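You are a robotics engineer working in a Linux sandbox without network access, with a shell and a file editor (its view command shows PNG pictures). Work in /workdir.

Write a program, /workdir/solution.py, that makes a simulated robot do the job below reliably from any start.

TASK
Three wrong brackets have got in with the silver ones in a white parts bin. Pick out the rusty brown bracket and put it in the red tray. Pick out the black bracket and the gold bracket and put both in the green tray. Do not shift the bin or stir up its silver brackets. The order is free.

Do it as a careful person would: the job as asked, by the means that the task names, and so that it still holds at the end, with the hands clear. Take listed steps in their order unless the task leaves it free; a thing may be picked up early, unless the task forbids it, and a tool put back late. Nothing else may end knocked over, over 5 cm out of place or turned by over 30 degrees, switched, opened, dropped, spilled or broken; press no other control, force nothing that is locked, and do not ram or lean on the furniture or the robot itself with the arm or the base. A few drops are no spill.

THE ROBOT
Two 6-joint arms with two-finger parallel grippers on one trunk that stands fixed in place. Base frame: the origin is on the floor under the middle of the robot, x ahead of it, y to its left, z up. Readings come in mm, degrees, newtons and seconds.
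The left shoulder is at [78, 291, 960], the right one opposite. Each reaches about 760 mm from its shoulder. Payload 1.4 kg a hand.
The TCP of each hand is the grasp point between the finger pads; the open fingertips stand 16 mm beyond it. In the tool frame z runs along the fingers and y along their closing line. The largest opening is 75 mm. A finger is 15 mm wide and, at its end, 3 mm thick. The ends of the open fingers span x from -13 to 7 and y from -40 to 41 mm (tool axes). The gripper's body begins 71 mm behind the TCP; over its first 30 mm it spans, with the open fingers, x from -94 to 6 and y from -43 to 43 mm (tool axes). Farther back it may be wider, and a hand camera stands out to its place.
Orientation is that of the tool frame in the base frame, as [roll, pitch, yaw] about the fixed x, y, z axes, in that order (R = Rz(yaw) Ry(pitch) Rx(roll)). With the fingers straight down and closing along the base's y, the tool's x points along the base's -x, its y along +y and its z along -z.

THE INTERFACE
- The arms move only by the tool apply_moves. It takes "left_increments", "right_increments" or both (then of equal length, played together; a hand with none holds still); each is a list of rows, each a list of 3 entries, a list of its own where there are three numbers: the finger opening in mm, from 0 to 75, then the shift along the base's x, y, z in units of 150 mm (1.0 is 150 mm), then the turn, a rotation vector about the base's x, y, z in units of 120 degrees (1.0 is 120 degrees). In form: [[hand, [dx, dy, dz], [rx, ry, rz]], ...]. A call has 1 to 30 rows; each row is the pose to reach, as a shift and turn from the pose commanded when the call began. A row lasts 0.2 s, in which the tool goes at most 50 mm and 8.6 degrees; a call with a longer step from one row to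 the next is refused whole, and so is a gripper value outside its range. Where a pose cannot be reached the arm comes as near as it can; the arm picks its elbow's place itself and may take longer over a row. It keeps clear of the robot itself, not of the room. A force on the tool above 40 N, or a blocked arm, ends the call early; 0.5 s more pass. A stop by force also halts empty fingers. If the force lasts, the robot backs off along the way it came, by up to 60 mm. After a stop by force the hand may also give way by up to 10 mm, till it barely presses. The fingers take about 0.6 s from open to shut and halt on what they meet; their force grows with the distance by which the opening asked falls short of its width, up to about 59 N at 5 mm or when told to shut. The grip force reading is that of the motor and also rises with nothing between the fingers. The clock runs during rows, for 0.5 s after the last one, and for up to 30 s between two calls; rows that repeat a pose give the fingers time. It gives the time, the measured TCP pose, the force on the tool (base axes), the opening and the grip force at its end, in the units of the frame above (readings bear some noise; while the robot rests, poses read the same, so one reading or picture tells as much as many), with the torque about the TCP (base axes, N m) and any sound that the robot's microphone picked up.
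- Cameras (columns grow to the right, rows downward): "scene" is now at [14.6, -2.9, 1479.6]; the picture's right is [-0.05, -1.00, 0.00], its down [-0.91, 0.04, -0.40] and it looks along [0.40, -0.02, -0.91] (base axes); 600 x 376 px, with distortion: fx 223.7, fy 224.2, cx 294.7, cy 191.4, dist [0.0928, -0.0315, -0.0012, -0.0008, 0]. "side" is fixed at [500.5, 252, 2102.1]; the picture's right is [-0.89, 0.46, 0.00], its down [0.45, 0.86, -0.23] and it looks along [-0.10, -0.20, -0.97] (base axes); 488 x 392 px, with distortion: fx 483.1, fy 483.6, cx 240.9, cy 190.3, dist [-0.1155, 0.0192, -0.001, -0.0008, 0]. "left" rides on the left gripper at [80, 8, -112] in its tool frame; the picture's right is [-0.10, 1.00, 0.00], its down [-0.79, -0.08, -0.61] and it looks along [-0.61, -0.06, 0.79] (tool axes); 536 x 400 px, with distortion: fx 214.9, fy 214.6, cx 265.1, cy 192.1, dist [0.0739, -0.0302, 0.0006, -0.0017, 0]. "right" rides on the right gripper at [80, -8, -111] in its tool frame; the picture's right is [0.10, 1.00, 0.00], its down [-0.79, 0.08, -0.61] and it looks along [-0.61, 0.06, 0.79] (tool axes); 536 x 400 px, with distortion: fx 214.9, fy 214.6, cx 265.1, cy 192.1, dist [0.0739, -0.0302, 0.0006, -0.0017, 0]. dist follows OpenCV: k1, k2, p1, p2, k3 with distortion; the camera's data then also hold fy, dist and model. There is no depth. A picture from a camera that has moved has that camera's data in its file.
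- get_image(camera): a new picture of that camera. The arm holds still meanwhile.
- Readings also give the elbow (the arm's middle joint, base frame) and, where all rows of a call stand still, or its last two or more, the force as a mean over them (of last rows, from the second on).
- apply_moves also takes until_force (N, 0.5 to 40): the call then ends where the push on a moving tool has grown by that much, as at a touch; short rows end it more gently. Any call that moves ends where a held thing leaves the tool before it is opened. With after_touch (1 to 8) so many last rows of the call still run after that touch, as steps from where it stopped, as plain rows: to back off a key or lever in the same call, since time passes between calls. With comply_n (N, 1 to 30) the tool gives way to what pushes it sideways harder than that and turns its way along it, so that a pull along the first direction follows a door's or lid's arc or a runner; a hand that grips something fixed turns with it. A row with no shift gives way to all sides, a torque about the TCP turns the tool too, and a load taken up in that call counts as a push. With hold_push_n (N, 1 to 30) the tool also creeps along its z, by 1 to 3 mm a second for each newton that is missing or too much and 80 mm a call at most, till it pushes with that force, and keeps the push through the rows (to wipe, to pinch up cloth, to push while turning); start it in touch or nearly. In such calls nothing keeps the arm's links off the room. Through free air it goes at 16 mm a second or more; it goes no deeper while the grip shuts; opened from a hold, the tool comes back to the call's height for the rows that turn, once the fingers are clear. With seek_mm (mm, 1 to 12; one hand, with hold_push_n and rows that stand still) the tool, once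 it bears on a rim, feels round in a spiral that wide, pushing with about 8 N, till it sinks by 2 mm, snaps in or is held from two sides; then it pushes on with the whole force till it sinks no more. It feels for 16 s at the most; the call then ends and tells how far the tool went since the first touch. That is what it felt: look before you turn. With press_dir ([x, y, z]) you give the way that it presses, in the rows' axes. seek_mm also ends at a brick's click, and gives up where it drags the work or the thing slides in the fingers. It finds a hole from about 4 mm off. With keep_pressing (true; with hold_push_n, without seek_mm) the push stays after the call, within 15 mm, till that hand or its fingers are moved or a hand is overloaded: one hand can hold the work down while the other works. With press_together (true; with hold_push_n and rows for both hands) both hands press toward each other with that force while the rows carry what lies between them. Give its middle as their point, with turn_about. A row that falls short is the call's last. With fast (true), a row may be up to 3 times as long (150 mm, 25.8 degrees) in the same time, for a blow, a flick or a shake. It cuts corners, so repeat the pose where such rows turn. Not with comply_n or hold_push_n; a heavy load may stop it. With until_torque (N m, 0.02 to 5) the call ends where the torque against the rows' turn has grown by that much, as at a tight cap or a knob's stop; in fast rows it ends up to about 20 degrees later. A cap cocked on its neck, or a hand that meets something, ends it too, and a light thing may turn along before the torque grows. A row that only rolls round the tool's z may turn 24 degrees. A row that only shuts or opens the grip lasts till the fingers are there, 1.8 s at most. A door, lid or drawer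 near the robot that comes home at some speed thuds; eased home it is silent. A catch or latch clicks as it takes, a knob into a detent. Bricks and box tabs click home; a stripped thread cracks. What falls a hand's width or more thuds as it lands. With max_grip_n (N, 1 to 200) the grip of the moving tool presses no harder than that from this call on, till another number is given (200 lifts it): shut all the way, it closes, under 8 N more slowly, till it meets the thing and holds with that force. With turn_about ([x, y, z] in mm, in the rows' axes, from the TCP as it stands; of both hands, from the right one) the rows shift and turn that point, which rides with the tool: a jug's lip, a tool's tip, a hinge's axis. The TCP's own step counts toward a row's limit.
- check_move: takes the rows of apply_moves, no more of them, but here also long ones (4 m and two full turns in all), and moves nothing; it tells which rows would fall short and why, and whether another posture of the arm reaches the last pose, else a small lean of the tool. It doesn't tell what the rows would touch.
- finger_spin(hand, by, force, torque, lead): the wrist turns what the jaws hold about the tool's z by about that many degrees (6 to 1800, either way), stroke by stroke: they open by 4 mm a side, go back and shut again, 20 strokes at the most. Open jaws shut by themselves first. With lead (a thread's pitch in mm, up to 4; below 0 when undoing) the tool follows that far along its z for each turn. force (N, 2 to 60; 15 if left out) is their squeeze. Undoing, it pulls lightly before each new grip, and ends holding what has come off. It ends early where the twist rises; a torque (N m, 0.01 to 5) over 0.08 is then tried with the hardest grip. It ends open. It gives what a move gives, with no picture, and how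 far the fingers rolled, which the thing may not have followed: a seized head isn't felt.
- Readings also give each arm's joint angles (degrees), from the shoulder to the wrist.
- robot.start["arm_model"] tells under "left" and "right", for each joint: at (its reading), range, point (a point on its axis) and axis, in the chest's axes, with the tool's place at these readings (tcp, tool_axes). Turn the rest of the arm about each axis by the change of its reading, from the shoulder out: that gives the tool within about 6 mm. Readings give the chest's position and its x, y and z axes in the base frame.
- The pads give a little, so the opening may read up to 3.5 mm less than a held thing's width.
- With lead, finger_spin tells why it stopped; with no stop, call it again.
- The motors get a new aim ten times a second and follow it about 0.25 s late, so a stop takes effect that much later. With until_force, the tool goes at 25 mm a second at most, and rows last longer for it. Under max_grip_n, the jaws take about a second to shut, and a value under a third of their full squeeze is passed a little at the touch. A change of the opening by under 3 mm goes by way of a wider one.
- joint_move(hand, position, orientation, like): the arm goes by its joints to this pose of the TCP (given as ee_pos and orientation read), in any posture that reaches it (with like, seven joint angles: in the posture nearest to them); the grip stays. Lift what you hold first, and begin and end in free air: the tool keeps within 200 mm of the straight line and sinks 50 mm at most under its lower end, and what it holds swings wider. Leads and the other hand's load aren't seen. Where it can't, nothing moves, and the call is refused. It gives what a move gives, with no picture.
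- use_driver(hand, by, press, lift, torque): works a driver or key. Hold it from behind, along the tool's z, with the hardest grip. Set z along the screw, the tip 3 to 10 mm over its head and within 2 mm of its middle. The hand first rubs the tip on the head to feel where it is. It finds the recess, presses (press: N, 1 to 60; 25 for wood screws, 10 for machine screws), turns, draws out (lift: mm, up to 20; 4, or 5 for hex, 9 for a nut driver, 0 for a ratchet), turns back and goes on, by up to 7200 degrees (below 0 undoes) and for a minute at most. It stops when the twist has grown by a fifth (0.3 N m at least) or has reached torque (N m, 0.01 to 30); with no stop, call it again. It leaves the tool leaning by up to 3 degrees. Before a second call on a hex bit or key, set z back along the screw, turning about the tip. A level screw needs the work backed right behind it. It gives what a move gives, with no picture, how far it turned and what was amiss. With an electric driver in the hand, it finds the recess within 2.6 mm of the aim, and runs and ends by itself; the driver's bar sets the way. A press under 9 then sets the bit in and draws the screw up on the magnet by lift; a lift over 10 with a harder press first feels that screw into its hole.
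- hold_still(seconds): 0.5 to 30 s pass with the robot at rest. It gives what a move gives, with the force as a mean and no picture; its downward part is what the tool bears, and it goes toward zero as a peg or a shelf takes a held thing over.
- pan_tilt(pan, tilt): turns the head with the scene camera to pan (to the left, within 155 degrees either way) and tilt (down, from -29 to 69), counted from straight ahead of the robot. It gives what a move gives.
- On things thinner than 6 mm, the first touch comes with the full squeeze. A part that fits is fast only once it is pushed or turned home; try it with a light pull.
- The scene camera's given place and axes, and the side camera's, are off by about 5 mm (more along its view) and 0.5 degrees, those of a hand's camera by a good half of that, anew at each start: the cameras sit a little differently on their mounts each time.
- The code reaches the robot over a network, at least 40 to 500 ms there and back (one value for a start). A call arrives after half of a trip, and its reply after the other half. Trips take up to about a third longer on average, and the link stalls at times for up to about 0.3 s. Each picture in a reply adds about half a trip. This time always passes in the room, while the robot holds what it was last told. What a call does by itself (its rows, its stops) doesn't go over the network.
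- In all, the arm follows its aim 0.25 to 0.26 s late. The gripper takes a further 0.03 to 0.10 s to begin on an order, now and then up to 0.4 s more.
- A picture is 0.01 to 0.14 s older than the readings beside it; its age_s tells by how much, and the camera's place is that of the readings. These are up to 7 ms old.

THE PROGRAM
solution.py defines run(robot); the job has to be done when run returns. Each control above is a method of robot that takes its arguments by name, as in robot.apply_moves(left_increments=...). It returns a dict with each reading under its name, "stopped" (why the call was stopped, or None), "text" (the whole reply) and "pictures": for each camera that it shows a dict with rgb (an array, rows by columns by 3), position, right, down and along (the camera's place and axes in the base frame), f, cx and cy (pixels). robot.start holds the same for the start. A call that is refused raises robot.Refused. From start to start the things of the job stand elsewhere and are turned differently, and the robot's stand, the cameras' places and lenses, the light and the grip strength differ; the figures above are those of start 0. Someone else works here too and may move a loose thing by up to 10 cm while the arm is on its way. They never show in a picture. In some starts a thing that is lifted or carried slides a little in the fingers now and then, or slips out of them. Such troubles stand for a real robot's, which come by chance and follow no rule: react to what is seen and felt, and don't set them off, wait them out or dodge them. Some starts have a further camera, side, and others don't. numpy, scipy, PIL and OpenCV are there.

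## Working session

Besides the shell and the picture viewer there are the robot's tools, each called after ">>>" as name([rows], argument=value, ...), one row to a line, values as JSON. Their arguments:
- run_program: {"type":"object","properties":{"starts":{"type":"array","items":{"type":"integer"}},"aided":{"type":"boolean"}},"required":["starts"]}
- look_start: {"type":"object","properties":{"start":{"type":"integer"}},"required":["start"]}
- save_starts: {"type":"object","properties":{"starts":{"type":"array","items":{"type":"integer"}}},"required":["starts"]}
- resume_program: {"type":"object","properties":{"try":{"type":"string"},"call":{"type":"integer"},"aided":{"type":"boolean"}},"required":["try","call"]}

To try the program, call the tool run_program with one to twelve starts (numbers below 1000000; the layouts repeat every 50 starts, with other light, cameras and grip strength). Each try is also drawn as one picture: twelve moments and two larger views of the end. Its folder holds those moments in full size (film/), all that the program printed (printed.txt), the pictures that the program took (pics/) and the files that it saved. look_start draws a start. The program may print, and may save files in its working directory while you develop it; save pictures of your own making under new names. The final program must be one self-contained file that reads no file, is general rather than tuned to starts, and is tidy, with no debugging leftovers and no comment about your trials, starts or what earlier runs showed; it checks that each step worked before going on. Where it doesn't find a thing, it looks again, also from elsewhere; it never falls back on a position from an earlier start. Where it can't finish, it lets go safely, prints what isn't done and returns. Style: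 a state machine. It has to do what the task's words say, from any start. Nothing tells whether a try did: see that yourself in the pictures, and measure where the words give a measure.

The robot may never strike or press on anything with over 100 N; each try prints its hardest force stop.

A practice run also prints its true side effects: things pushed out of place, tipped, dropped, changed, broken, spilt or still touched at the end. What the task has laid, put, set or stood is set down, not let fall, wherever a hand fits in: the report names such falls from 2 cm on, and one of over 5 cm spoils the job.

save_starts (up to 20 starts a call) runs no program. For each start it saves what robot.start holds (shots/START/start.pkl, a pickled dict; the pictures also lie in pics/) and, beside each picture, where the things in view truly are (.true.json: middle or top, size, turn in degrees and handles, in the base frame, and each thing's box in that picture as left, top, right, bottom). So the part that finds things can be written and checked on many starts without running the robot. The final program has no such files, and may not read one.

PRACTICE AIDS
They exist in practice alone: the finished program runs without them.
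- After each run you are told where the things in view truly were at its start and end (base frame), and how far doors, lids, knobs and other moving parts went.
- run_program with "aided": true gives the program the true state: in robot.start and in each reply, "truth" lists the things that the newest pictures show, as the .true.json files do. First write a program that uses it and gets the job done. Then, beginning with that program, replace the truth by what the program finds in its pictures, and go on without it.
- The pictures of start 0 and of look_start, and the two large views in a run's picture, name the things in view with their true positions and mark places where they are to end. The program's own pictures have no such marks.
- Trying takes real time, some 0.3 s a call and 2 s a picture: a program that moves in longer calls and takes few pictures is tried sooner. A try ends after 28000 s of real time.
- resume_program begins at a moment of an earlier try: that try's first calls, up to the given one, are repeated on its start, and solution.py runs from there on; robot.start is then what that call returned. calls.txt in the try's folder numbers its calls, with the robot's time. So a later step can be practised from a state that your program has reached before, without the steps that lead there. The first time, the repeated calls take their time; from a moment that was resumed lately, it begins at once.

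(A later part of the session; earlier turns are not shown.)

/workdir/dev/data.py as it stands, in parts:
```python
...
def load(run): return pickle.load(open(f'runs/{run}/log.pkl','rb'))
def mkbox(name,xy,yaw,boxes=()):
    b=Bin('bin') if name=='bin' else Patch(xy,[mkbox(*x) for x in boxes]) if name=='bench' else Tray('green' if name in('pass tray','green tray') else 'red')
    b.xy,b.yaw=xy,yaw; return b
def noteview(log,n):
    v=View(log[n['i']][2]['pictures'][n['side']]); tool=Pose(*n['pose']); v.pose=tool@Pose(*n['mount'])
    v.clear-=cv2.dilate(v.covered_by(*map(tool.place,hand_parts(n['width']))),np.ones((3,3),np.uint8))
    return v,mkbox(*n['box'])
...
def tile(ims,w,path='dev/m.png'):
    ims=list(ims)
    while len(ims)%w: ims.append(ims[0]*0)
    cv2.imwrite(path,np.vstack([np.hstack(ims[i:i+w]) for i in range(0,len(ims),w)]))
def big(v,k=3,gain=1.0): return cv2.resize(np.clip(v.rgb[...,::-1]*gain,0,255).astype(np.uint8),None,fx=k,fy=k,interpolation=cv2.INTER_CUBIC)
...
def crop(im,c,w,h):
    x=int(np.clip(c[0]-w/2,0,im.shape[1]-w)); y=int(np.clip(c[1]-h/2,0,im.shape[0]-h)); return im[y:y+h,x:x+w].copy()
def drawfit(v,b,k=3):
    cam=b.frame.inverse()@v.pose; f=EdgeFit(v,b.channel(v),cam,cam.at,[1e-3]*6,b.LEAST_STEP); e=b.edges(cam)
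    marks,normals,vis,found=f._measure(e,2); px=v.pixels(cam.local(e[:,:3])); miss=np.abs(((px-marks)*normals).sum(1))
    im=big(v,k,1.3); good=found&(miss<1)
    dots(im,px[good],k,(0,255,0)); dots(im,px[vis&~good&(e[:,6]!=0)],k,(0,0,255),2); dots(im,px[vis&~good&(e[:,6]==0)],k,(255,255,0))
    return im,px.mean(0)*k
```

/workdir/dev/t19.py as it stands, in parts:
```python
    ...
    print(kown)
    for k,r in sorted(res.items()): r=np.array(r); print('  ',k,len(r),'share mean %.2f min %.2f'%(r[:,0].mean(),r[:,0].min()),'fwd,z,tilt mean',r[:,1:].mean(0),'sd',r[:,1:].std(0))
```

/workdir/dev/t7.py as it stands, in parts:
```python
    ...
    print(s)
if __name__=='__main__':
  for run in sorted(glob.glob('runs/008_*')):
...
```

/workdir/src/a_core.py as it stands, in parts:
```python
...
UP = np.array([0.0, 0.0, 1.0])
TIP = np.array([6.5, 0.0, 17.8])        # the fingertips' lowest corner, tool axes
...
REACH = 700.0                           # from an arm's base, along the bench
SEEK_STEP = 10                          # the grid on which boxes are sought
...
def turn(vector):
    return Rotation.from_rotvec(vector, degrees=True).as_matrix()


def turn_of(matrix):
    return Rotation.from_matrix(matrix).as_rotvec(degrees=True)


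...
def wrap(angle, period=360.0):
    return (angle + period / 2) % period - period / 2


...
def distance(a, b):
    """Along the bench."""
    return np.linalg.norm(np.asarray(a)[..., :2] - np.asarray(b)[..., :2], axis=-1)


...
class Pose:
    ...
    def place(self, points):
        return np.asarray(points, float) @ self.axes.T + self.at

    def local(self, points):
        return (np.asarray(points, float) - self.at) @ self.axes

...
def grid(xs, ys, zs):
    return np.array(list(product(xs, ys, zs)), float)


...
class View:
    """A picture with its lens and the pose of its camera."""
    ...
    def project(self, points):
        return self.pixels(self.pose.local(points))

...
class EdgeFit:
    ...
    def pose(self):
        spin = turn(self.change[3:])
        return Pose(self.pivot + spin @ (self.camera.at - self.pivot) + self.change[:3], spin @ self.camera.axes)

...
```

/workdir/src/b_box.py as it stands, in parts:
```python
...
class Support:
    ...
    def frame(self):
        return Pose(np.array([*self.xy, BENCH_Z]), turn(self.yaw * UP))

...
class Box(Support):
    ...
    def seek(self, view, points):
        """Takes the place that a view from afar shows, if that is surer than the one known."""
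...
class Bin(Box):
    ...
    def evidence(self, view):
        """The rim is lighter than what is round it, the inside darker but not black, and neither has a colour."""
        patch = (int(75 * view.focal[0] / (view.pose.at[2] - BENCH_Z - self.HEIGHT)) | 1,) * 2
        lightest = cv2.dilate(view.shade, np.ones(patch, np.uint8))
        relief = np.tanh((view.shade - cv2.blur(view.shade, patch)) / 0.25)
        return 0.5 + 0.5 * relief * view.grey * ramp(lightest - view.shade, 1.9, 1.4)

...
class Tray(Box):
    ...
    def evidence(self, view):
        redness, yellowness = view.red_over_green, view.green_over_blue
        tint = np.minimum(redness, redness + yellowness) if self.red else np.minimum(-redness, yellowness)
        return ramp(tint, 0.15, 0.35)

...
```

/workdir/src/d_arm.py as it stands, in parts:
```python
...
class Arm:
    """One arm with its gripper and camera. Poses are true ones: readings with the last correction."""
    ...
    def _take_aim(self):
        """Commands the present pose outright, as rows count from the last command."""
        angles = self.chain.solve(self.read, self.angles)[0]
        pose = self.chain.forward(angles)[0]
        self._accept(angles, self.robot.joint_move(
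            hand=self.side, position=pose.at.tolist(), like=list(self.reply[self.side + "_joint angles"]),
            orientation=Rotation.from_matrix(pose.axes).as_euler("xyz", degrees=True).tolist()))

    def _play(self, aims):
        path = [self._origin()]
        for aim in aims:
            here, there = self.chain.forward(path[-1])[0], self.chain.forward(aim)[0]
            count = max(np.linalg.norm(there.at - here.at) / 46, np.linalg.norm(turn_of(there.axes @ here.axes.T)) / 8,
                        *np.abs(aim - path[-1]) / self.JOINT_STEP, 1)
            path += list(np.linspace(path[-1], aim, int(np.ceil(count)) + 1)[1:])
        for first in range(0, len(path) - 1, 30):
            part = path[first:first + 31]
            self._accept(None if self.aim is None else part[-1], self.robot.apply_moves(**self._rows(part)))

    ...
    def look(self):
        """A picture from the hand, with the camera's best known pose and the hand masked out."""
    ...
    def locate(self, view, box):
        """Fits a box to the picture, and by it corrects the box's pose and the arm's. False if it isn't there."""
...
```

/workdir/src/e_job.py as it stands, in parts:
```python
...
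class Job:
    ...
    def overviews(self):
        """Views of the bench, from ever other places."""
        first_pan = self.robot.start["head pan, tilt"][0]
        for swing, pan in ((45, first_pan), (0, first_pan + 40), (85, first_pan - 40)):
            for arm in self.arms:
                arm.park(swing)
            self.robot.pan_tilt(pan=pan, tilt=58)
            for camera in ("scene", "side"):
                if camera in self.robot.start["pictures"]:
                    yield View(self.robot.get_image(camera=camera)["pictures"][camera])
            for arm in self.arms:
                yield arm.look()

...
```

View /workdir/dev/m.png

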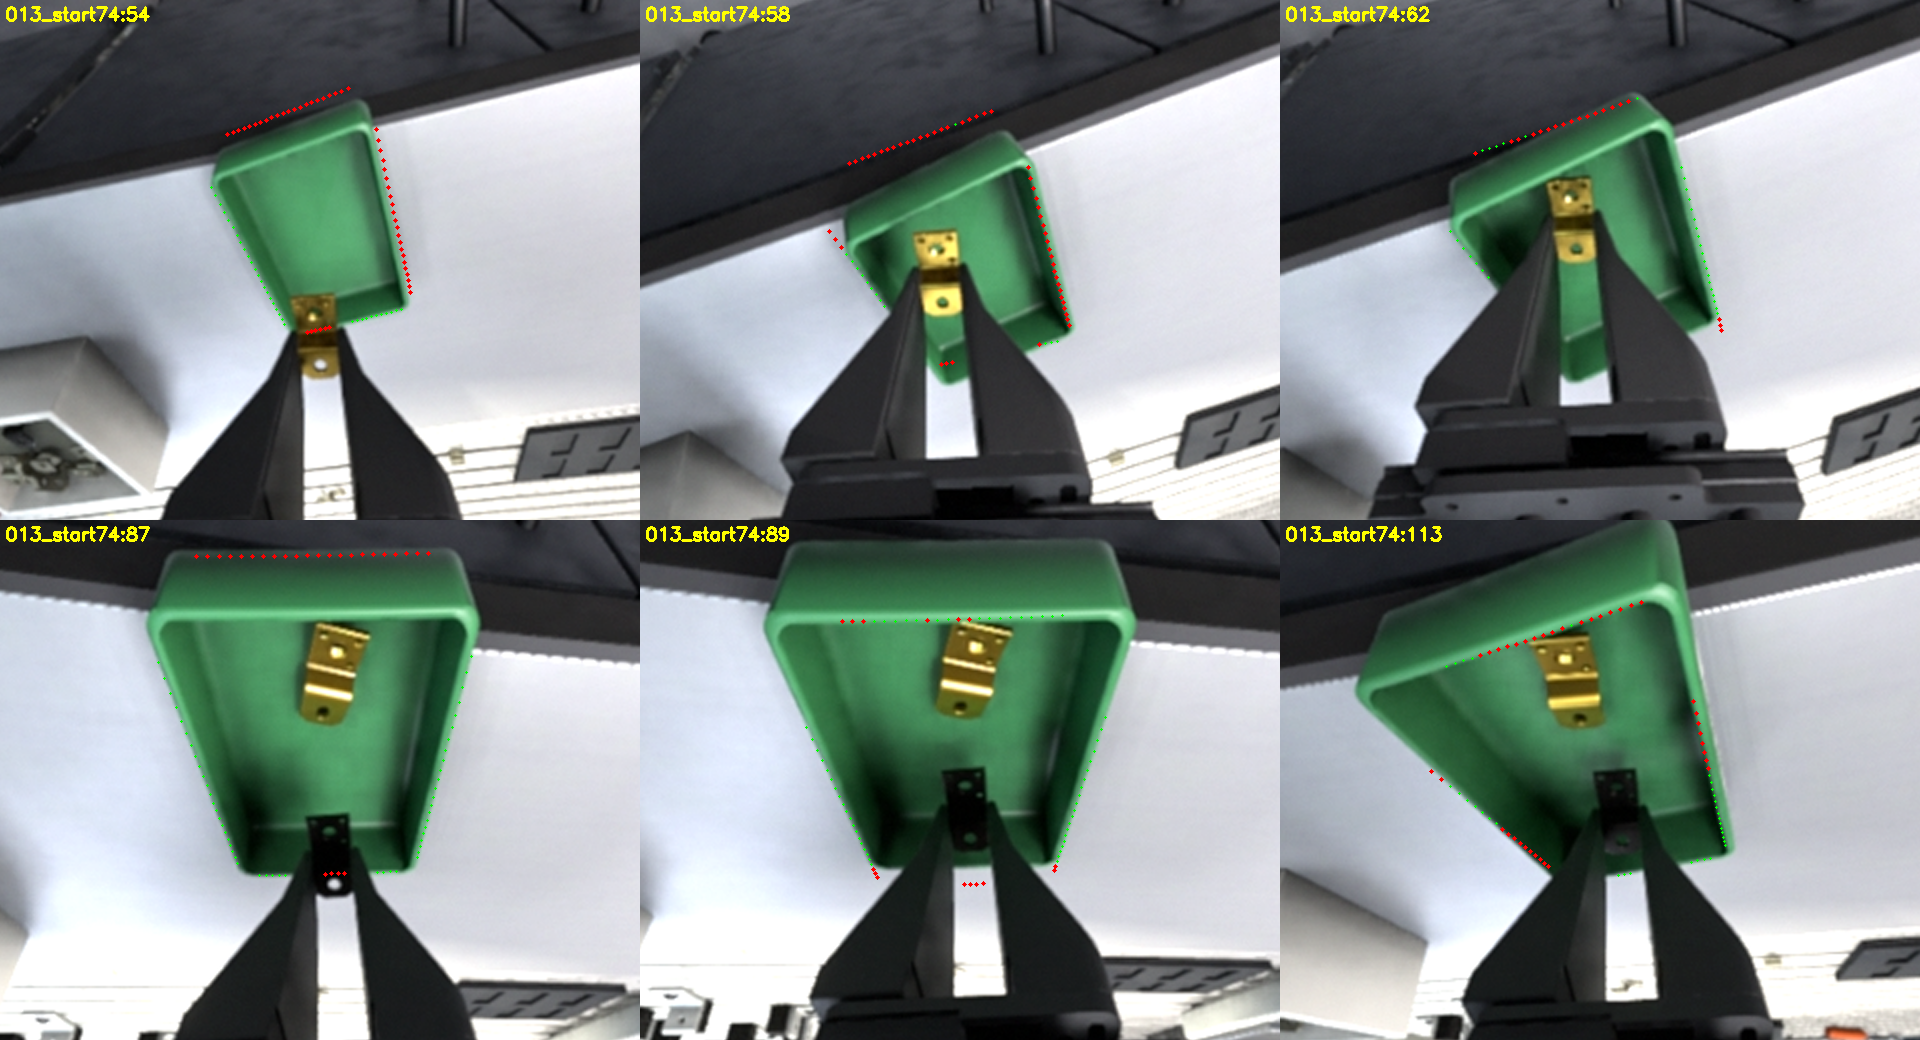

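```bash
cd /workdir; cut -c1-200 runs/013_start89/trace.txt | sed -n 1,40p; grep -n "SETBACK\|STOP\|check\|REFUSED" runs/013_start89/trace.txt | cut -c1-260 | head -40
```

```text
  0 SURVEY rusty left w 75.1
  6    seek bin 1.1 [336.1, -311.2] -45.9
  6    seek red tray 1.26 [208.4, -503.5] -18.3
  6    seek green tray 1.53 [426.3, -97.3] 68.0
  6 CHOOSE rusty left w 75.1
  6 LOOK_OUT rusty right w 74.9
  7    look 108 cost [np.float64(0.6)] [319.1, -290.7, 888.0] lean 15.0
  8 INSPECT rusty right w 74.9
  9    calib right True [80.9, -7.0, -108.2]
  9    locate bin True [0.99] box [333.8, -303.2] -45.5 tip [-19.9, -2.7, 69.3] lvl [0.7, 0.9] 2.1 J [1.9, -3.8, 124.4, 47.1, 98.5, 33.5] F [0.5, -0.9, 2.2]
  9    sight rusty bin False (np.float64(0.97), False, [-24.9, 26.9], -0.9)
  9 LOOK_OUT rusty right w 74.9
 10    look 108 cost [np.float64(0.6)] [363.1, -237.1, 888.0] lean 15.0
 11 INSPECT rusty right w 74.9
 12    locate bin True [0.34, 0.34, 1.0, 0.34] box [341.4, -295.3] 44.5 tip [55.8, 26.7, 76.0] lvl [-0.0, 1.0] 9.9 J [12.2, 6.4, 114.4, 45.1, 84.4, -24.0] F [-2.6, -1.0, -0.8]
 12    sight rusty bin False (np.float64(0.98), True, [19.9, 25.7], -89.9)
 12 APPROACH rusty right w 74.9
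 13    plan 61 cost [np.float64(4.1)] bin [19.9, 25.7] -89.9 yaw 0 lean 15 open 25
 15    locate bin True [0.71, 0.74, 0.73, 0.97, 0.49, 0.2, 0.12, 0.11] box [333.3, -304.1] 134.3 tip [29.1, -29.7, 60.7] lvl [0.6, 1.5] 1.9 J [7.7, 0.8, 121.8, 47.5, 102.2, 51.9] F [2.5, 0.1, 1.1]
 15    sight rusty bin True None
 15 SETBACK it was not where it had been seen
 15 RECOVER rusty right w 24.8
 16 CHOOSE rusty right w 24.8
 16 LOOK_OUT rusty right w 24.8
 17    look 108 cost [np.float64(0.6)] [339.6, -292.6, 888.0] lean 15.0
 18 INSPECT rusty right w 74.7
 19    locate bin False [0.59, 0.6, 0.57, 0.6] box [333.3, -304.1] 134.3 tip [3.2, -12.8, 68.7] lvl [0.6, 1.5] 1.9 J [2.0, -0.5, 121.6, 44.2, 84.0, -26.4] F [-1.6, 0.4, -0.3]
 19 SETBACK the bin was not where it had been seen
 19 RECOVER rusty right w 74.7
 20 SURVEY rusty right w 74.7
 23    seek bin 1.1 [336.0, -311.0] 133.8
 23 CHOOSE rusty right w 74.7
 23 LOOK_OUT rusty right w 74.7
 24    look 108 cost [np.float64(0.6)] [342.6, -299.6, 888.0] lean 15.0
 25 INSPECT rusty right w 74.7
 26    locate bin True [0.6, 0.67, 0.62, 0.66, 0.2, 0.24] box [333.7, -302.3] 134.8 tip [-3.0, -7.9, 64.8] lvl [0.8, 0.4] 1.3 J [0.6, 0.2, 121.5, 43.9, 83.7, -26.3] F [-1.0, -0.1, 0.9]
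 26    sight rusty bin False (np.float64(0.91), True, [24.1, -27.1], 178.6)
 26 APPROACH rusty right w 74.7
 27    plan 52 cost [np.float64(10.1)] bin [24.1, -27.1] 178.6 yaw 0 lean 15 open 25
 29    locate bin True [0.97] box [333.5, -302.6] 134.6 tip [26.4, -26.6, 68.5] lvl [0.7, 1.2] 2.3 J [7.6, 1.1, 119.7, 50.4, 103.0, 53.1] F [-1.7, -1.1, -1.8]
21: 15 SETBACK it was not where it had been seen
28: 19 SETBACK the bin was not where it had been seen
107: 89    check: right hand would fall short: row 9, 10, 11 (row 9: the arm would meet the robot's body; short by 20.0 mm and 4.0 degrees; no clear posture reaches the
112: 93    check: right hand would fall short: row 7, 8, 9, 10, 11, 12, 13, 14, 15 (row 7: the arm would meet the robot's body; short by 9.0 mm and 4.0 degrees; another
113: 94    check: right hand would fall short: row 7, 8, 9, 10, 11, 12, 13, 14, 15 (row 7: the arm would meet the robot's body; short by 8.0 mm and 3.0 degrees; another
131:107    check: right hand would fall short: row 10, 11, 12, 13, 14 (row 10: the arm would meet the robot's body; short by 20.0 mm and 1.0 degrees; no clear posture r
132:108    check: right hand would fall short: row 12, 13 (row 12: the arm would meet the robot's body; short by 9.0 mm and 1.0 degrees; no clear posture reaches the la
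133:109    check: right hand would fall short: row 9, 10, 11, 12 (row 9: the arm would meet the robot's body; short by 3.0 mm and 0.0 degrees; no clear posture reaches 
134:110    check: right hand would fall short: row 9, 10, 11, 12, 13 (row 9: the arm would meet the robot's body; short by 13.0 mm and 1.0 degrees; no clear posture rea
135:111    check: right hand would fall short: row 12, 13 (row 12: the arm would meet the robot's body; short by 9.0 mm and 1.0 degrees; no clear posture reaches the la
136:112    check: right hand would fall short: row 12, 13 (row 12: the arm would meet the robot's body; short by 15.0 mm and 1.0 degrees; no clear posture reaches the l
137:113    check: right hand would fall short: row 12, 13, 14 (row 12: the arm would meet the robot's body; short by 5.0 mm and 0.0 degrees; no clear posture reaches th
138:114    check: right hand would fall short: row 10, 11, 12, 13 (row 10: the arm would meet the robot's body; short by 4.0 mm and 0.0 degrees; no clear posture reache
143:119    check: right hand would fall short: row 5, 6, 7, 8, 9, 10, 11, 12, 13, 14, 15, 16, 17, 18, 19 (row 5: the arm would meet the robot's body; short by 1.0 mm an
144:120    check: right hand would fall short: row 5, 6, 7, 8, 9, 10, 11, 12, 13, 14, 15, 16, 17, 18, 19 (row 5: the arm would meet the robot's body; short by 2.0 mm an
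145:121    check: right hand would fall short: row 5, 6, 7, 8, 9, 10, 11, 12, 13, 14, 15, 16, 17, 18, 19 (row 5: the arm would meet the robot's body; short by 1.0 mm an
146:122    check: right hand would fall short: row 5, 6, 7, 8, 9, 10, 11, 12 (row 5: the arm would meet the robot's body; short by 4.0 mm and 8.0 degrees; no clear post
147:123    check: right hand would fall short: row 4, 5, 6, 7, 8, 9, 10, 11, 12 (row 4: the arm would meet the robot's body; short by 4.0 mm and 4.0 degrees; no clear p
148:124    check: right hand would fall short: row 6, 7, 8, 9, 10, 11, 12, 13, 14, 15, 16, 17, 18, 19 (row 6: the arm would meet the robot's body; short by 3.0 mm and 7
165:137    check: right hand would fall short: row 14, 15, 16, 17, 18, 19, 20, 21 (row 14: the arm would meet the robot's body; short by 15.0 mm and 5.0 degrees; no cle
166:138    check: right hand would fall short: row 13, 14 (row 13: the arm would meet the robot's body; short by 3.0 mm and 1.0 degrees; no clear posture reaches the la
172:142    check: right hand would fall short: row 9, 10, 11, 12, 13, 14, 15, 16 (row 9: the arm would meet the robot's body; short by 2.0 mm and 3.0 degrees; another p
173:143    check: right hand would fall short: row 5, 6, 7, 8, 9 (row 5: the arm would meet the robot's body; short by 4.0 mm and 2.0 degrees; no clear posture reaches 
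184:152    STOP None ["right hand out of reach, approached as far as the arm can: row 6 (row 6: the arm would meet the robot's body; short by 6.0 mm and 2.0 degrees)", "right joints allow a turn about the tool's z of: [0.0, -20.0]"]
185:152 SETBACK the right arm stopped short (out of reach)
262:206 SETBACK the bin was not where it had been seen
323:248    check: right hand would fall short: row 6, 7, 8, 9 (row 6: the arm would meet the robot's body; short by 14.0 mm and 0.0 degrees; no clear posture reaches th
324:249    check: right hand would fall short: row 4, 5, 6, 7, 8, 9 (row 4: the arm would meet the robot's body; short by 16.0 mm and 5.0 degrees; no clear posture reac
325:250    check: right hand would fall short: row 3, 4, 5, 6, 7, 8, 9 (row 3: the arm would meet the robot's body; short by 6.0 mm and 2.0 degrees; no clear posture re
326:251    check: right hand would fall short: row 3, 4, 5, 6, 7, 8, 9 (row 3: the arm would meet the robot's body; short by 10.0 mm and 3.0 degrees; no clear posture r
327:252    check: right hand would fall short: row 3, 4, 5, 6, 7, 8, 9 (row 3: the arm would meet the robot's body; short by 12.0 mm and 3.0 degrees; no clear posture r
328:253    check: right hand would fall short: row 6, 7, 8, 9 (row 6: the arm would meet the robot's body; short by 14.0 mm and 0.0 degrees; no clear posture reaches th
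329:254    check: right hand would fall short: row 4, 5, 6, 7, 8, 9 (row 4: the arm would meet the robot's body; short by 16.0 mm and 5.0 degrees; no clear posture reac
330:255    check: right hand would fall short: row 3, 4, 5, 6, 7, 8, 9 (row 3: the arm would meet the robot's body; short by 6.0 mm and 2.0 degrees; no clear posture re
331:256    check: right hand would fall short: row 3, 4, 5, 6, 7, 8, 9 (row 3: the arm would meet the robot's body; short by 10.0 mm and 3.0 degrees; no clear posture r
332:257    check: right hand would fall short: row 3, 4, 5, 6, 7, 8, 9 (row 3: the arm would meet the robot's body; short by 12.0 mm and 3.0 degrees; no clear posture r
333:258    check: right hand would fall short: row 21, 22, 23 (row 21: the arm would meet the robot's body; short by 21.0 mm and 0.0 degrees; no clear posture reaches t
334:259    check: right hand would fall short: row 21, 22, 23 (row 21: the arm would meet the robot's body; short by 21.0 mm and 0.0 degrees; no clear posture reaches t
335:260    check: right hand would fall short: row 21, 22, 23 (row 21: the arm would meet the robot's body; short by 21.0 mm and 0.0 degrees; no clear posture reaches t
336:261    check: right hand would fall short: row 21, 22, 23 (row 21: the arm would meet the robot's body; short by 21.0 mm and 0.0 degrees; no clear posture reaches t
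```

```bash
cd /workdir; cat > dev/rep.py <<'E'
# replay of seek + locate over logged runs: python dev/rep.py run [run..]  (V=1 prints each)
from data import *
import os,data
class R:
    Refused=Exception
def replay(run,verbose=False,only=None,limit=140):
    log,N,S=load(run); r=R(); r.start=log[0][2]; job=Job(r)
    points = grid(range(-100, 800, SEEK_STEP), range(-900, 900, SEEK_STEP), [0])[:, :2]
    nearest = np.min([distance(points, arm.base) for arm in job.arms], axis=0)
    points = points[(150 < nearest) & (nearest < REACH) & (distance(points, [0, 0]) > 250)]
    head=[o for n,k,o in log if n=='get_image' and k['camera']=='scene'][0]
    v=View(head['pictures']['scene'])
    for b in job.all_boxes: b.seek(v,points)
    out=[]
    fits=[]; f0=Arm._fit
    def spy(s,*a):
        o=f0(s,*a); fits.append(round(float(o[0]),2)); return o
    Arm._fit=spy
    for n in N:
        if n['i']>limit: break
        if only and only not in n['box'][0]: continue
        arm=job.arms[n['side']=='right']; arm.mount=Pose(*n['mount']); arm.calibrated=True
        arm.reply=[o for nm,k,o in log[:n['i']] if nm in('apply_moves','joint_move')][-1]
        arm.opening=0 if n['holding'] else 75
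        class RR:
            def get_image(s,camera): return log[n['i']][2]
        arm.robot=RR(); view=arm.look()
        box=[b for b in job.all_boxes if b.name==n['box'][0]][0]
        fits.clear(); t=time.process_time(); ok=arm.locate(view,box); t=time.process_time()-t
        tip=box.frame.local(arm.tip)-box.FLOOR_Z*UP
        old=mkbox(*n['box']); oldtip=old.frame.local(Pose(*n['pose']).place(TIP))-box.FLOOR_Z*UP
        if abs(wrap(old.yaw-box.yaw))>45: oldtip=oldtip@turn(np.round((box.yaw-old.yaw)/90)*90*UP)
        out.append(dict(n,ok=ok,fits=fits[:],tip=tip,oldtip=oldtip,lvl=turn_of(arm.level)[:2],rise=arm.rise,pose=(arm.pose.at,arm.pose.axes),box=(box.name,box.xy,box.yaw),oldfits=n['fits']))
        odd=not ok or max(fits)<0.85 or np.abs(tip-oldtip).max()>3
        if verbose or odd: print(run,n['i'],n['side'][0],box.name,ok,fits,'old',n['fits'],'box',box.xy,round(box.yaw,1),'tip',tip,'d',tip-oldtip,'lvl',out[-1]['lvl'],round(arm.rise,1),'%.1fs'%t,flush=True)
    Arm._fit=f0
    pickle.dump(out,open(f'/tmp/rep_{run}.pkl','wb'))
    for nm in ('bin','red','green'):
        s=[max(o['fits']) for o in out if nm in o['box'][0]]
        if s: print('   ==',run,nm,len(s),'mean %.2f min %.2f'%(np.mean(s),min(s)),flush=True)
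if __name__=='__main__':
    for run in sys.argv[1:]: replay(run,bool(os.environ.get('V')),os.environ.get('ONLY'))
E
cat > dev/t16b.py <<'E'
from data import *
ims=[]; L={}
for a in sys.argv[1:]:
    run,i=a.split(':'); log,N,S=L.get(run) or load(run); L[run]=(log,N,S)
    n=[n for n in pickle.load(open(f'/tmp/rep_{run}.pkl','rb')) if n['i']==int(i)][0]; v,b=noteview(log,n); im,c=drawfit(v,b,2); im=crop(im,c,640,520); cv2.putText(im,a,(5,20),0,0.6,(0,255,255),2); ims.append(im)
tile(ims,3)
E
export PYTHONPATH=$PYTHONPATH:dev; (ONLY=green V=1 python dev/rep.py 013_start74 > /tmp/a.txt 2>&1 &  ONLY=bin V=1 python dev/rep.py 013_start89 > /tmp/b.txt 2>&1; wait); cat /tmp/a.txt /tmp/b.txt
```

```text
013_start74 54 l green tray True [0.78, 0.78, 0.78] old [0.72, 0.72, 0.72] box [348.4 262.4] 5.3 tip [-30.1   2.  108.8] d [-13.7  -2.6   5.9] lvl [ 1.4 -4.3] 5.5 0.5s
013_start74 56 l green tray True [0.65, 0.65] old [0.56, 0.84] box [345.2 258.4] 5.1 tip [-34.4   1.7  40.1] d [-16.3  -6.4   5.1] lvl [-0.3 -3.9] 4.7 0.3s
013_start74 58 l green tray False [0.59, 0.54] old [0.8, 0.87] box [345.2 258.4] 5.1 tip [-40.6  -5.7  41.7] d [-14.6  -6.4   2.2] lvl [-0.3 -3.9] 4.7 0.2s
013_start74 60 l green tray False [0.44, 0.54] old [0.81, 0.84] box [345.2 258.4] 5.1 tip [-38.8  -5.5  16.3] d [-18.2   2.6   2.2] lvl [-0.3 -3.9] 4.7 0.3s
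013_start74 62 l green tray False [0.39, 0.42] old [0.17, 0.8] box [345.2 258.4] 5.1 tip [-42.    2.8  16.8] d [-16.6   4.7   8.1] lvl [-0.3 -3.9] 4.7 0.3s
013_start74 64 l green tray False [0.41, 0.49] old [0.74, 0.72] box [345.2 258.4] 5.1 tip [-39.2   5.5  23.5] d [-16.9   2.1   9.2] lvl [-0.3 -3.9] 4.7 0.3s
013_start74 68 l green tray True [0.99] old [0.02, 0.69, 0.82, 0.42] box [340.9 260.8] 5.8 tip [-36.9   0.4 113.7] d [ 0.2 -6.1  3.7] lvl [-0.4 -5.6] 4.5 0.1s
013_start74 85 l green tray True [0.97] old [0.96] box [338.7 261.1] 6.2 tip [ 24.9  -7.3 110. ] d [-4.9  1.4  0.7] lvl [-0.5 -4.9] 6.6 0.1s
013_start74 87 l green tray True [0.67, 0.67] old [0.81, 0.81] box [334.  260.8] 6.1 tip [17.5  1.9 36.2] d [ 0.3 -0.   0.1] lvl [ 0.2 -3.3] 7.3 0.2s
013_start74 89 l green tray True [0.69, 0.69] old [0.66, 0.79] box [334.1 259.9] 5.9 tip [18.8  1.7 15.9] d [16.7  0.  -0.1] lvl [ 0.3 -3. ] 7.1 0.2s
013_start74 94 l green tray True [1.0] old [0.91] box [334.6 260.6] 5.8 tip [ 37.5  -1.6 102.7] d [ 2.2  3.4 -2.1] lvl [-0.3 -3. ] 6.4 0.1s
013_start74 97 l green tray True [1.0] old [0.97] box [334.3 259.6] 5.9 tip [ 21.3   4.3 102.3] d [ 2.   2.9 -2.1] lvl [-0.4 -3.2] 5.7 0.1s
013_start74 99 l green tray True [0.7, 0.7] old [0.88] box [334.3 258.7] 5.2 tip [21.3  5.5 34.8] d [-0.4  0.6 -0.2] lvl [-0.2 -3.4] 6.8 0.2s
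013_start74 101 l green tray True [0.7, 0.69] old [0.68, 0.78] box [334.2 258.8] 5.5 tip [18.1  1.8 15. ] d [18.7 -2.  -5.1] lvl [-0.4 -3.2] 6.8 0.2s
013_start74 106 l green tray True [1.0] old [0.82, 0.97, 0.97] box [334.  259.6] 5.8 tip [37.5 -3.9 97.9] d [ 3.2  0.8 -1.4] lvl [-0.4 -3. ] 5.5 0.1s
013_start74 109 l green tray True [1.0] old [1.0] box [333.3 259.3] 5.8 tip [ 24.1   2.8 104.6] d [ 2.6  1.2 -1.5] lvl [-0.4 -2.9] 5.6 0.1s
013_start74 111 l green tray True [0.71, 0.71] old [0.92] box [334.6 259.3] 5.6 tip [20.   1.3 34.8] d [-0.7  0.  -0. ] lvl [ 0.5 -2.8] 6.8 0.2s
013_start74 113 l green tray True [0.7, 0.7] old [0.74, 0.83] box [334.6 259. ] 5.5 tip [18.8  1.2 15.1] d [18.7 -3.6 -6.1] lvl [-0. -3.] 7.1 0.2s
013_start74 118 l green tray True [1.0] old [0.97] box [334.1 259.9] 5.8 tip [37.6 -5.1 97.5] d [11.7 -1.6 -8.8] lvl [-0.4 -3. ] 6.2 0.1s
013_start74 120 l green tray True [0.82, 0.82] old [0.95] box [333.7 260.4] 5.8 tip [31.3 -1.7 27.2] d [11.5 -3.4 -7.6] lvl [-0.2 -3. ] 6.4 0.2s
013_start74 122 l green tray True [0.73, 0.73] old [0.72, 0.73] box [333.7 260. ] 5.8 tip [29.9 -2.4  8.4] d [13.7 -0.4 -4.9] lvl [-0.5 -3. ] 6.4 0.2s
013_start74 124 l green tray True [0.75, 0.74] old [0.7, 0.69] box [336.2 259.6] 5.8 tip [30.2  0.5 11. ] d [10.7 -0.3 -4.9] lvl [-0.6 -3.1] 6.1 0.3s
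013_start74 128 l green tray True [1.0] old [0.81, 0.85, 0.85, 0.47] box [341.1 261.7] 7.0 tip [26.  -1.5 99.7] d [17.5  3.1 -6.2] lvl [-0.7 -2.7] 5.0 0.1s
   == 013_start74 green 23 mean 0.78 min 0.42
013_start89 9 r bin True [0.94] old [0.99] box [ 333.8 -303.3] -45.5 tip [-20.   -2.7  69.2] d [-0.1  0.  -0.1] lvl [0.7 0.9] 2.0 0.3s
013_start89 12 r bin True [1.0] old [0.34, 0.34, 1.0, 0.34] box [ 332.3 -300.9] -45.5 tip [-24.5  66.3  67.5] d [ 2.2 10.4 -8.5] lvl [0.4 0.9] 1.5 0.2s
013_start89 15 r bin True [0.99] old [0.71, 0.74, 0.73, 0.97, 0.49, 0.2, 0.12, 0.11] box [ 333.8 -304.2] -45.8 tip [-29.5  29.5  60.7] d [-0.4 -0.2 -0.1] lvl [0.6 1.2] 1.8 0.3s
013_start89 19 r bin True [1.0] old [0.59, 0.6, 0.57, 0.6] box [ 333.4 -303.1] -45.7 tip [-2.5 12.3 68.3] d [ 0.8 -0.5 -0.4] lvl [0.8 0.7] 1.5 0.3s
013_start89 26 r bin True [1.0] old [0.6, 0.67, 0.62, 0.66, 0.2, 0.24] box [ 333.4 -302.2] -45.3 tip [ 3.2  8.  65. ] d [0.2 0.1 0.2] lvl [0.8 0.6] 1.5 0.3s
013_start89 29 r bin True [1.0] old [0.97] box [ 333.9 -302.8] -45.5 tip [-26.8  26.4  68.3] d [-0.4 -0.2 -0.2] lvl [0.6 0.9] 2.2 0.3s
013_start89 31 r bin True [0.97] old [0.99] box [ 333.3 -303.1] -45.4 tip [-26.9  27.9  31.5] d [-0.3 -0.2  0. ] lvl [0.4 1.2] 2.0 0.3s
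013_start89 33 r bin True [0.94] old [0.97] box [ 333.5 -304. ] -45.5 tip [-28.2  27.6  12.2] d [-0.2 -0.1  0.1] lvl [0.4 1.1] 1.6 0.3s
013_start89 35 r bin True [0.91] old [1.0] box [ 333.6 -304.5] -45.6 tip [-27.   26.8   0.2] d [-0.3 -0.1  0.2] lvl [0.4 1.3] 1.6 0.3s
013_start89 51 r bin True [0.99] old [0.76, 0.76, 0.75, 0.7] box [ 333.5 -301.9] -45.3 tip [-1.1 12.6 69. ] d [0.1 0.2 0.5] lvl [0.9 0.6] 1.9 0.3s
013_start89 54 r bin True [0.99] old [0.98] box [ 334.  -305.2] -45.9 tip [-28.  -26.6  69.6] d [-0.4  0.2 -0.1] lvl [0.9 0.9] 1.5 0.3s
013_start89 56 r bin True [0.96] old [0.99] box [ 333.7 -305.5] -45.9 tip [-26.8 -26.7  31.1] d [-0.2  0.1 -0.1] lvl [0.8 0.8] 1.5 0.3s
013_start89 58 r bin True [1.0] old [1.0] box [ 334.  -305.3] -45.8 tip [-26.1 -27.2  11.3] d [-0.1  0.1 -0.1] lvl [0.8 0.9] 1.3 0.3s
013_start89 60 r bin True [1.0] old [0.95] box [ 333.8 -304.5] -45.7 tip [-25.6 -27.7  -0.1] d [-0.2  0.1 -0.1] lvl [1.  0.8] 1.1 0.3s
013_start89 79 r bin True [0.99] old [0.76, 0.76, 0.58, 0.76, 0.21, 0.18, 0.02, 0.0] box [ 333.5 -303.5] -45.6 tip [-3.4 13.8 71.9] d [-0.1  0.2  0.3] lvl [0.8 0.5] 1.2 0.3s
   == 013_start89 bin 15 mean 0.98 min 0.91
```

```bash
cd /workdir; cat > dev/t20.py <<'E'
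from rep import *
import data
def mk(kind,c,k=1.0):
    def channel(self,view):
        own, other = (view.rgb[..., band] for band in ((0, 1) if self.red else (1, 0)))
        ev=self.evidence(view)
        if kind=='a':
            t=np.percentile(other[ev>0.9],90) if (ev>0.9).sum()>50 else 100
            return (np.minimum(own-other,c)-k*np.maximum(other-t,0))/100
        if kind=='b':
            t=np.percentile(other[ev>0.9],90) if (ev>0.9).sum()>50 else 100
            return (c*ev-k*np.maximum(other-t,0))/100
        if kind=='c':
            return (np.minimum(own-other,c)-k*np.maximum(other-100,0))/100
        if kind=='d':
            return (c*ev-k*np.maximum(other-100,0))/100
    return channel
Tray.channel=mk(sys.argv[1],float(sys.argv[2]),float(sys.argv[3]))
for run in sys.argv[4:]: replay(run,bool(os.environ.get('V')),os.environ.get('ONLY'))
E
export PYTHONPATH=$PYTHONPATH:dev; (ONLY=green V=1 python dev/t20.py c 20 1 013_start74 > /tmp/a.txt 2>&1 &  ONLY=green V=1 python dev/t20.py d 40 1 013_start74 > /tmp/b.txt 2>&1; wait); cat /tmp/a.txt /tmp/b.txt | cut -c13- | sed 's/old \[[^]]*\]//'
```

```text
54 l green tray True [0.82, 0.82, 0.82]  box [348.6 263.5] 5.3 tip [-30.2   1.1 106. ] d [-13.8  -3.5   3.1] lvl [ 1.9 -4.8] 2.7 0.6s
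56 l green tray True [0.89]  box [342.3 258.9] 5.1 tip [-31.7   1.1  38.6] d [-13.6  -7.    3.6] lvl [ 0.2 -3.3] 3.2 0.1s
58 l green tray True [0.89]  box [342.6 259.7] 5.4 tip [-38.3  -7.   39.5] d [-12.3  -7.7   0. ] lvl [-0.4 -3.2] 2.5 0.1s
60 l green tray True [0.79, 0.79]  box [332.7 260.3] 6.0 tip [-26.8  -8.3  14.7] d [-6.2 -0.2  0.6] lvl [-0.9 -3.2] 3.2 0.3s
62 l green tray False [0.58, 0.6]  box [332.7 260.3] 6.0 tip [-29.9   0.   15.3] d [-4.5  2.   6.5] lvl [-0.9 -3.2] 3.2 0.3s
64 l green tray False [0.62, 0.65]  box [332.7 260.3] 6.0 tip [-27.1   2.8  22. ] d [-4.8 -0.6  7.6] lvl [-0.9 -3.2] 3.2 0.3s
68 l green tray True [0.91]  box [339.3 259.7] 6.1 tip [-35.2   1.4 110.8] d [ 1.9 -5.1  0.8] lvl [-0.9 -5.5] 1.7 0.1s
85 l green tray True [1.0]  box [336.5 259.9] 6.3 tip [ 27.2  -6.6 107.7] d [-2.6  2.1 -1.6] lvl [-0.8 -4.7] 4.4 0.1s
87 l green tray True [0.68, 0.68]  box [332.2 260.3] 6.1 tip [19.1  2.1 34.6] d [ 2.   0.2 -1.5] lvl [-0.4 -2.7] 5.7 0.3s
89 l green tray True [0.81, 0.81]  box [332.6 259.6] 5.8 tip [20.2  1.8 14.8] d [18.1  0.1 -1.2] lvl [-0.2 -2.5] 6.0 0.2s
94 l green tray True [1.0]  box [332.6 260.7] 5.9 tip [ 39.3  -2.  100.9] d [ 4.   3.  -3.9] lvl [-0.3 -2.5] 4.7 0.1s
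97 l green tray True [1.0]  box [331.9 259.7] 6.0 tip [ 23.5   3.8 100.2] d [ 4.3  2.4 -4.1] lvl [-0.5 -2.5] 3.7 0.1s
99 l green tray True [0.69, 0.69]  box [330.9 259.2] 5.6 tip [24.4  4.5 32.7] d [ 2.7 -0.5 -2.4] lvl [-0.5 -2.6] 4.7 0.2s
101 l green tray True [0.82, 0.82]  box [332.4 259.1] 5.7 tip [19.7  1.3 13.8] d [20.3 -2.5 -6.4] lvl [-0.4 -2.6] 5.6 0.2s
106 l green tray True [1.0]  box [332.4 260.5] 5.8 tip [39.  -4.8 95.9] d [ 4.6 -0.1 -3.4] lvl [-0.  -2.6] 3.5 0.1s
109 l green tray True [1.0]  box [331.5 259.7] 5.8 tip [ 25.7   2.3 102.8] d [ 4.2  0.7 -3.3] lvl [-0.3 -2.5] 3.8 0.1s
111 l green tray True [0.73, 0.72]  box [332.2 259.2] 5.7 tip [22.2  0.9 33.1] d [ 1.5 -0.3 -1.7] lvl [-0.1 -2.4] 5.1 0.2s
113 l green tray True [0.7, 0.7]  box [332.3 259.2] 5.8 tip [20.9  0.6 13.6] d [20.8 -4.2 -7.6] lvl [-0.5 -2.5] 5.6 0.3s
118 l green tray True [1.0]  box [331.9 259.8] 6.0 tip [39.5 -5.4 95.8] d [ 13.6  -1.9 -10.5] lvl [-0.5 -2.3] 4.5 0.1s
120 l green tray True [0.85, 0.85]  box [331.8 260.6] 6.0 tip [33.  -2.2 25.3] d [13.2 -3.9 -9.4] lvl [-0.6 -2.5] 4.6 0.3s
122 l green tray True [0.75, 0.74]  box [332.2 260.2] 6.0 tip [31.2 -2.9  7.2] d [15.  -0.9 -6.1] lvl [-0.6 -2.5] 5.2 0.2s
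124 l green tray True [0.76, 0.75]  box [335.  259.9] 6.0 tip [31.2 -0.1  9.6] d [11.7 -0.9 -6.3] lvl [-0.7 -2.6] 4.7 0.3s
128 l green tray True [1.0]  box [338.6 261.7] 7.1 tip [28.1 -1.9 97.5] d [19.7  2.7 -8.3] lvl [-0.7 -2. ] 2.8 0.1s
art74 green 23 mean 0.84 min 0.60
54 l green tray True [0.89]  box [349.  260.3] 5.0 tip [-30.6   3.7 110.4] d [-14.3  -0.9   7.4] lvl [ 0.3 -4.1] 7.1 0.1s
56 l green tray True [0.86]  box [346.6 258.5] 5.1 tip [-35.7   1.9  40.5] d [-17.5  -6.2   5.5] lvl [ 0.2 -4.2] 5.1 0.1s
58 l green tray True [0.83, 0.84]  box [345.5 262.2] 5.2 tip [-41.7  -8.7  43.3] d [-15.7  -9.4   3.8] lvl [ 1.7 -2.1] 6.1 0.3s
60 l green tray True [0.71, 0.86]  box [338.3 261.6] 6.1 tip [-32.3  -8.9  17.5] d [-11.7  -0.8   3.3] lvl [-0.8 -4. ] 5.9 0.3s
62 l green tray True [0.84, 0.92]  box [336.2 261.3] 6.4 tip [-33.   -0.8  16.7] d [-7.7  1.1  8. ] lvl [-2.3 -4.7] 4.9 0.3s
64 l green tray True [0.83, 0.85]  box [336.5 259.3] 6.1 tip [-30.2   3.2  23.3] d [-7.8 -0.2  8.9] lvl [-3.8 -5.2] 4.9 0.3s
68 l green tray True [1.0]  box [341.  257.8] 6.0 tip [-36.8   3.  114.2] d [ 0.4 -3.5  4.2] lvl [-2.1 -5.4] 5.2 0.1s
85 l green tray True [1.0]  box [339.  259.9] 6.4 tip [ 24.7  -6.4 111. ] d [-5.1  2.3  1.8] lvl [-1.2 -4.6] 7.7 0.2s
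87 l green tray True [0.76, 0.72]  box [337.9 260.4] 6.5 tip [14.1  2.2 37.2] d [-3.   0.3  1.1] lvl [-1.1 -5. ] 8.3 0.3s
89 l green tray True [0.8, 0.8]  box [337.3 259.7] 6.3 tip [16.1  1.6 16.7] d [14.  -0.1  0.8] lvl [-1.2 -4.4] 7.9 0.3s
94 l green tray True [1.0]  box [335.8 260.7] 5.8 tip [ 36.4  -1.5 103.7] d [ 1.1  3.5 -1.1] lvl [-0.3 -3.4] 7.3 0.1s
97 l green tray True [1.0]  box [335.3 260. ] 5.9 tip [ 20.4   4.  103.2] d [ 1.1  2.6 -1.1] lvl [-0.1 -3.2] 6.7 0.1s
99 l green tray True [0.8, 0.82]  box [334.7 260.2] 5.5 tip [20.5  4.7 35.5] d [-1.3 -0.2  0.5] lvl [ 1.9 -2.2] 7.6 0.3s
101 l green tray True [0.84, 0.84]  box [336.6 259.2] 5.2 tip [15.5  2.3 16. ] d [16.1 -1.5 -4.1] lvl [ 1.2 -2.8] 7.9 0.3s
106 l green tray True [1.0]  box [335.8 260.7] 5.8 tip [35.8 -4.5 98.9] d [ 1.5  0.1 -0.3] lvl [ 0.2 -3.6] 6.6 0.1s
109 l green tray True [1.0]  box [334.9 260. ] 5.6 tip [ 22.6   2.4 105.7] d [ 1.1  0.8 -0.4] lvl [ 0.1 -3.3] 6.7 0.1s
111 l green tray True [0.84, 0.83]  box [335.2 259.9] 5.6 tip [19.2  1.2 35.4] d [-1.5 -0.1  0.6] lvl [ 1.7 -2.2] 7.4 0.2s
113 l green tray True [0.89]  box [336.2 259.4] 5.5 tip [17.   1.5 15.6] d [16.9 -3.4 -5.5] lvl [ 1.7 -2.2] 7.7 0.1s
118 l green tray True [1.0]  box [334.6 260.8] 5.8 tip [37.  -5.8 98.4] d [11.1 -2.3 -7.8] lvl [ 0.2 -3. ] 7.2 0.1s
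120 l green tray True [0.94]  box [334.6 260.9] 5.7 tip [30.2 -1.6 27.7] d [10.4 -3.3 -7. ] lvl [ 1.  -2.3] 7.0 0.1s
122 l green tray True [0.94]  box [335.2 260.2] 5.8 tip [28.2 -2.   8.8] d [12.   0.1 -4.5] lvl [ 1.  -2.2] 6.9 0.1s
124 l green tray True [0.9]  box [337.9 259.9] 5.8 tip [28.2  1.  11.7] d [ 8.7  0.2 -4.2] lvl [ 1.1 -2.2] 6.8 0.1s
128 l green tray True [1.0]  box [341.8 262.7] 7.0 tip [ 25.1  -2.3 100.7] d [16.6  2.4 -5.1] lvl [-0.1 -2.6] 6.0 0.1s
art74 green 23 mean 0.91 min 0.76
```

```bash
cd /workdir; export PYTHONPATH=$PYTHONPATH:dev; cat > dev/t21.py <<'E'
from data import *
ims=[]; L={}
for a in sys.argv[1:]:
    run,i=a.split(':'); log,N,S=L.get(run) or load(run); L[run]=(log,N,S)
    n=[n for n in N if n['i']==int(i)][0]; v,b=noteview(log,n); c=v.project(b.frame.place([0,0,14]))*3
    own, other = (v.rgb[..., band] for band in ((0, 1) if b.red else (1, 0)))
    g=lambda x:crop(cv2.resize(np.dstack([np.clip(x,0,255).astype(np.uint8)]*3),None,fx=3,fy=3,interpolation=cv2.INTER_CUBIC),c,480,480)
    ims+=[crop(big(v,3,1.3),c,480,480),g(own*1.5),g((own-other)*3+40),g(b.evidence(v)*255)]
tile(ims,4)
E
python dev/t21.py 013_start74:54 013_start74:62 013_start74:29 013_start74:25
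```

```text
(no output)
```

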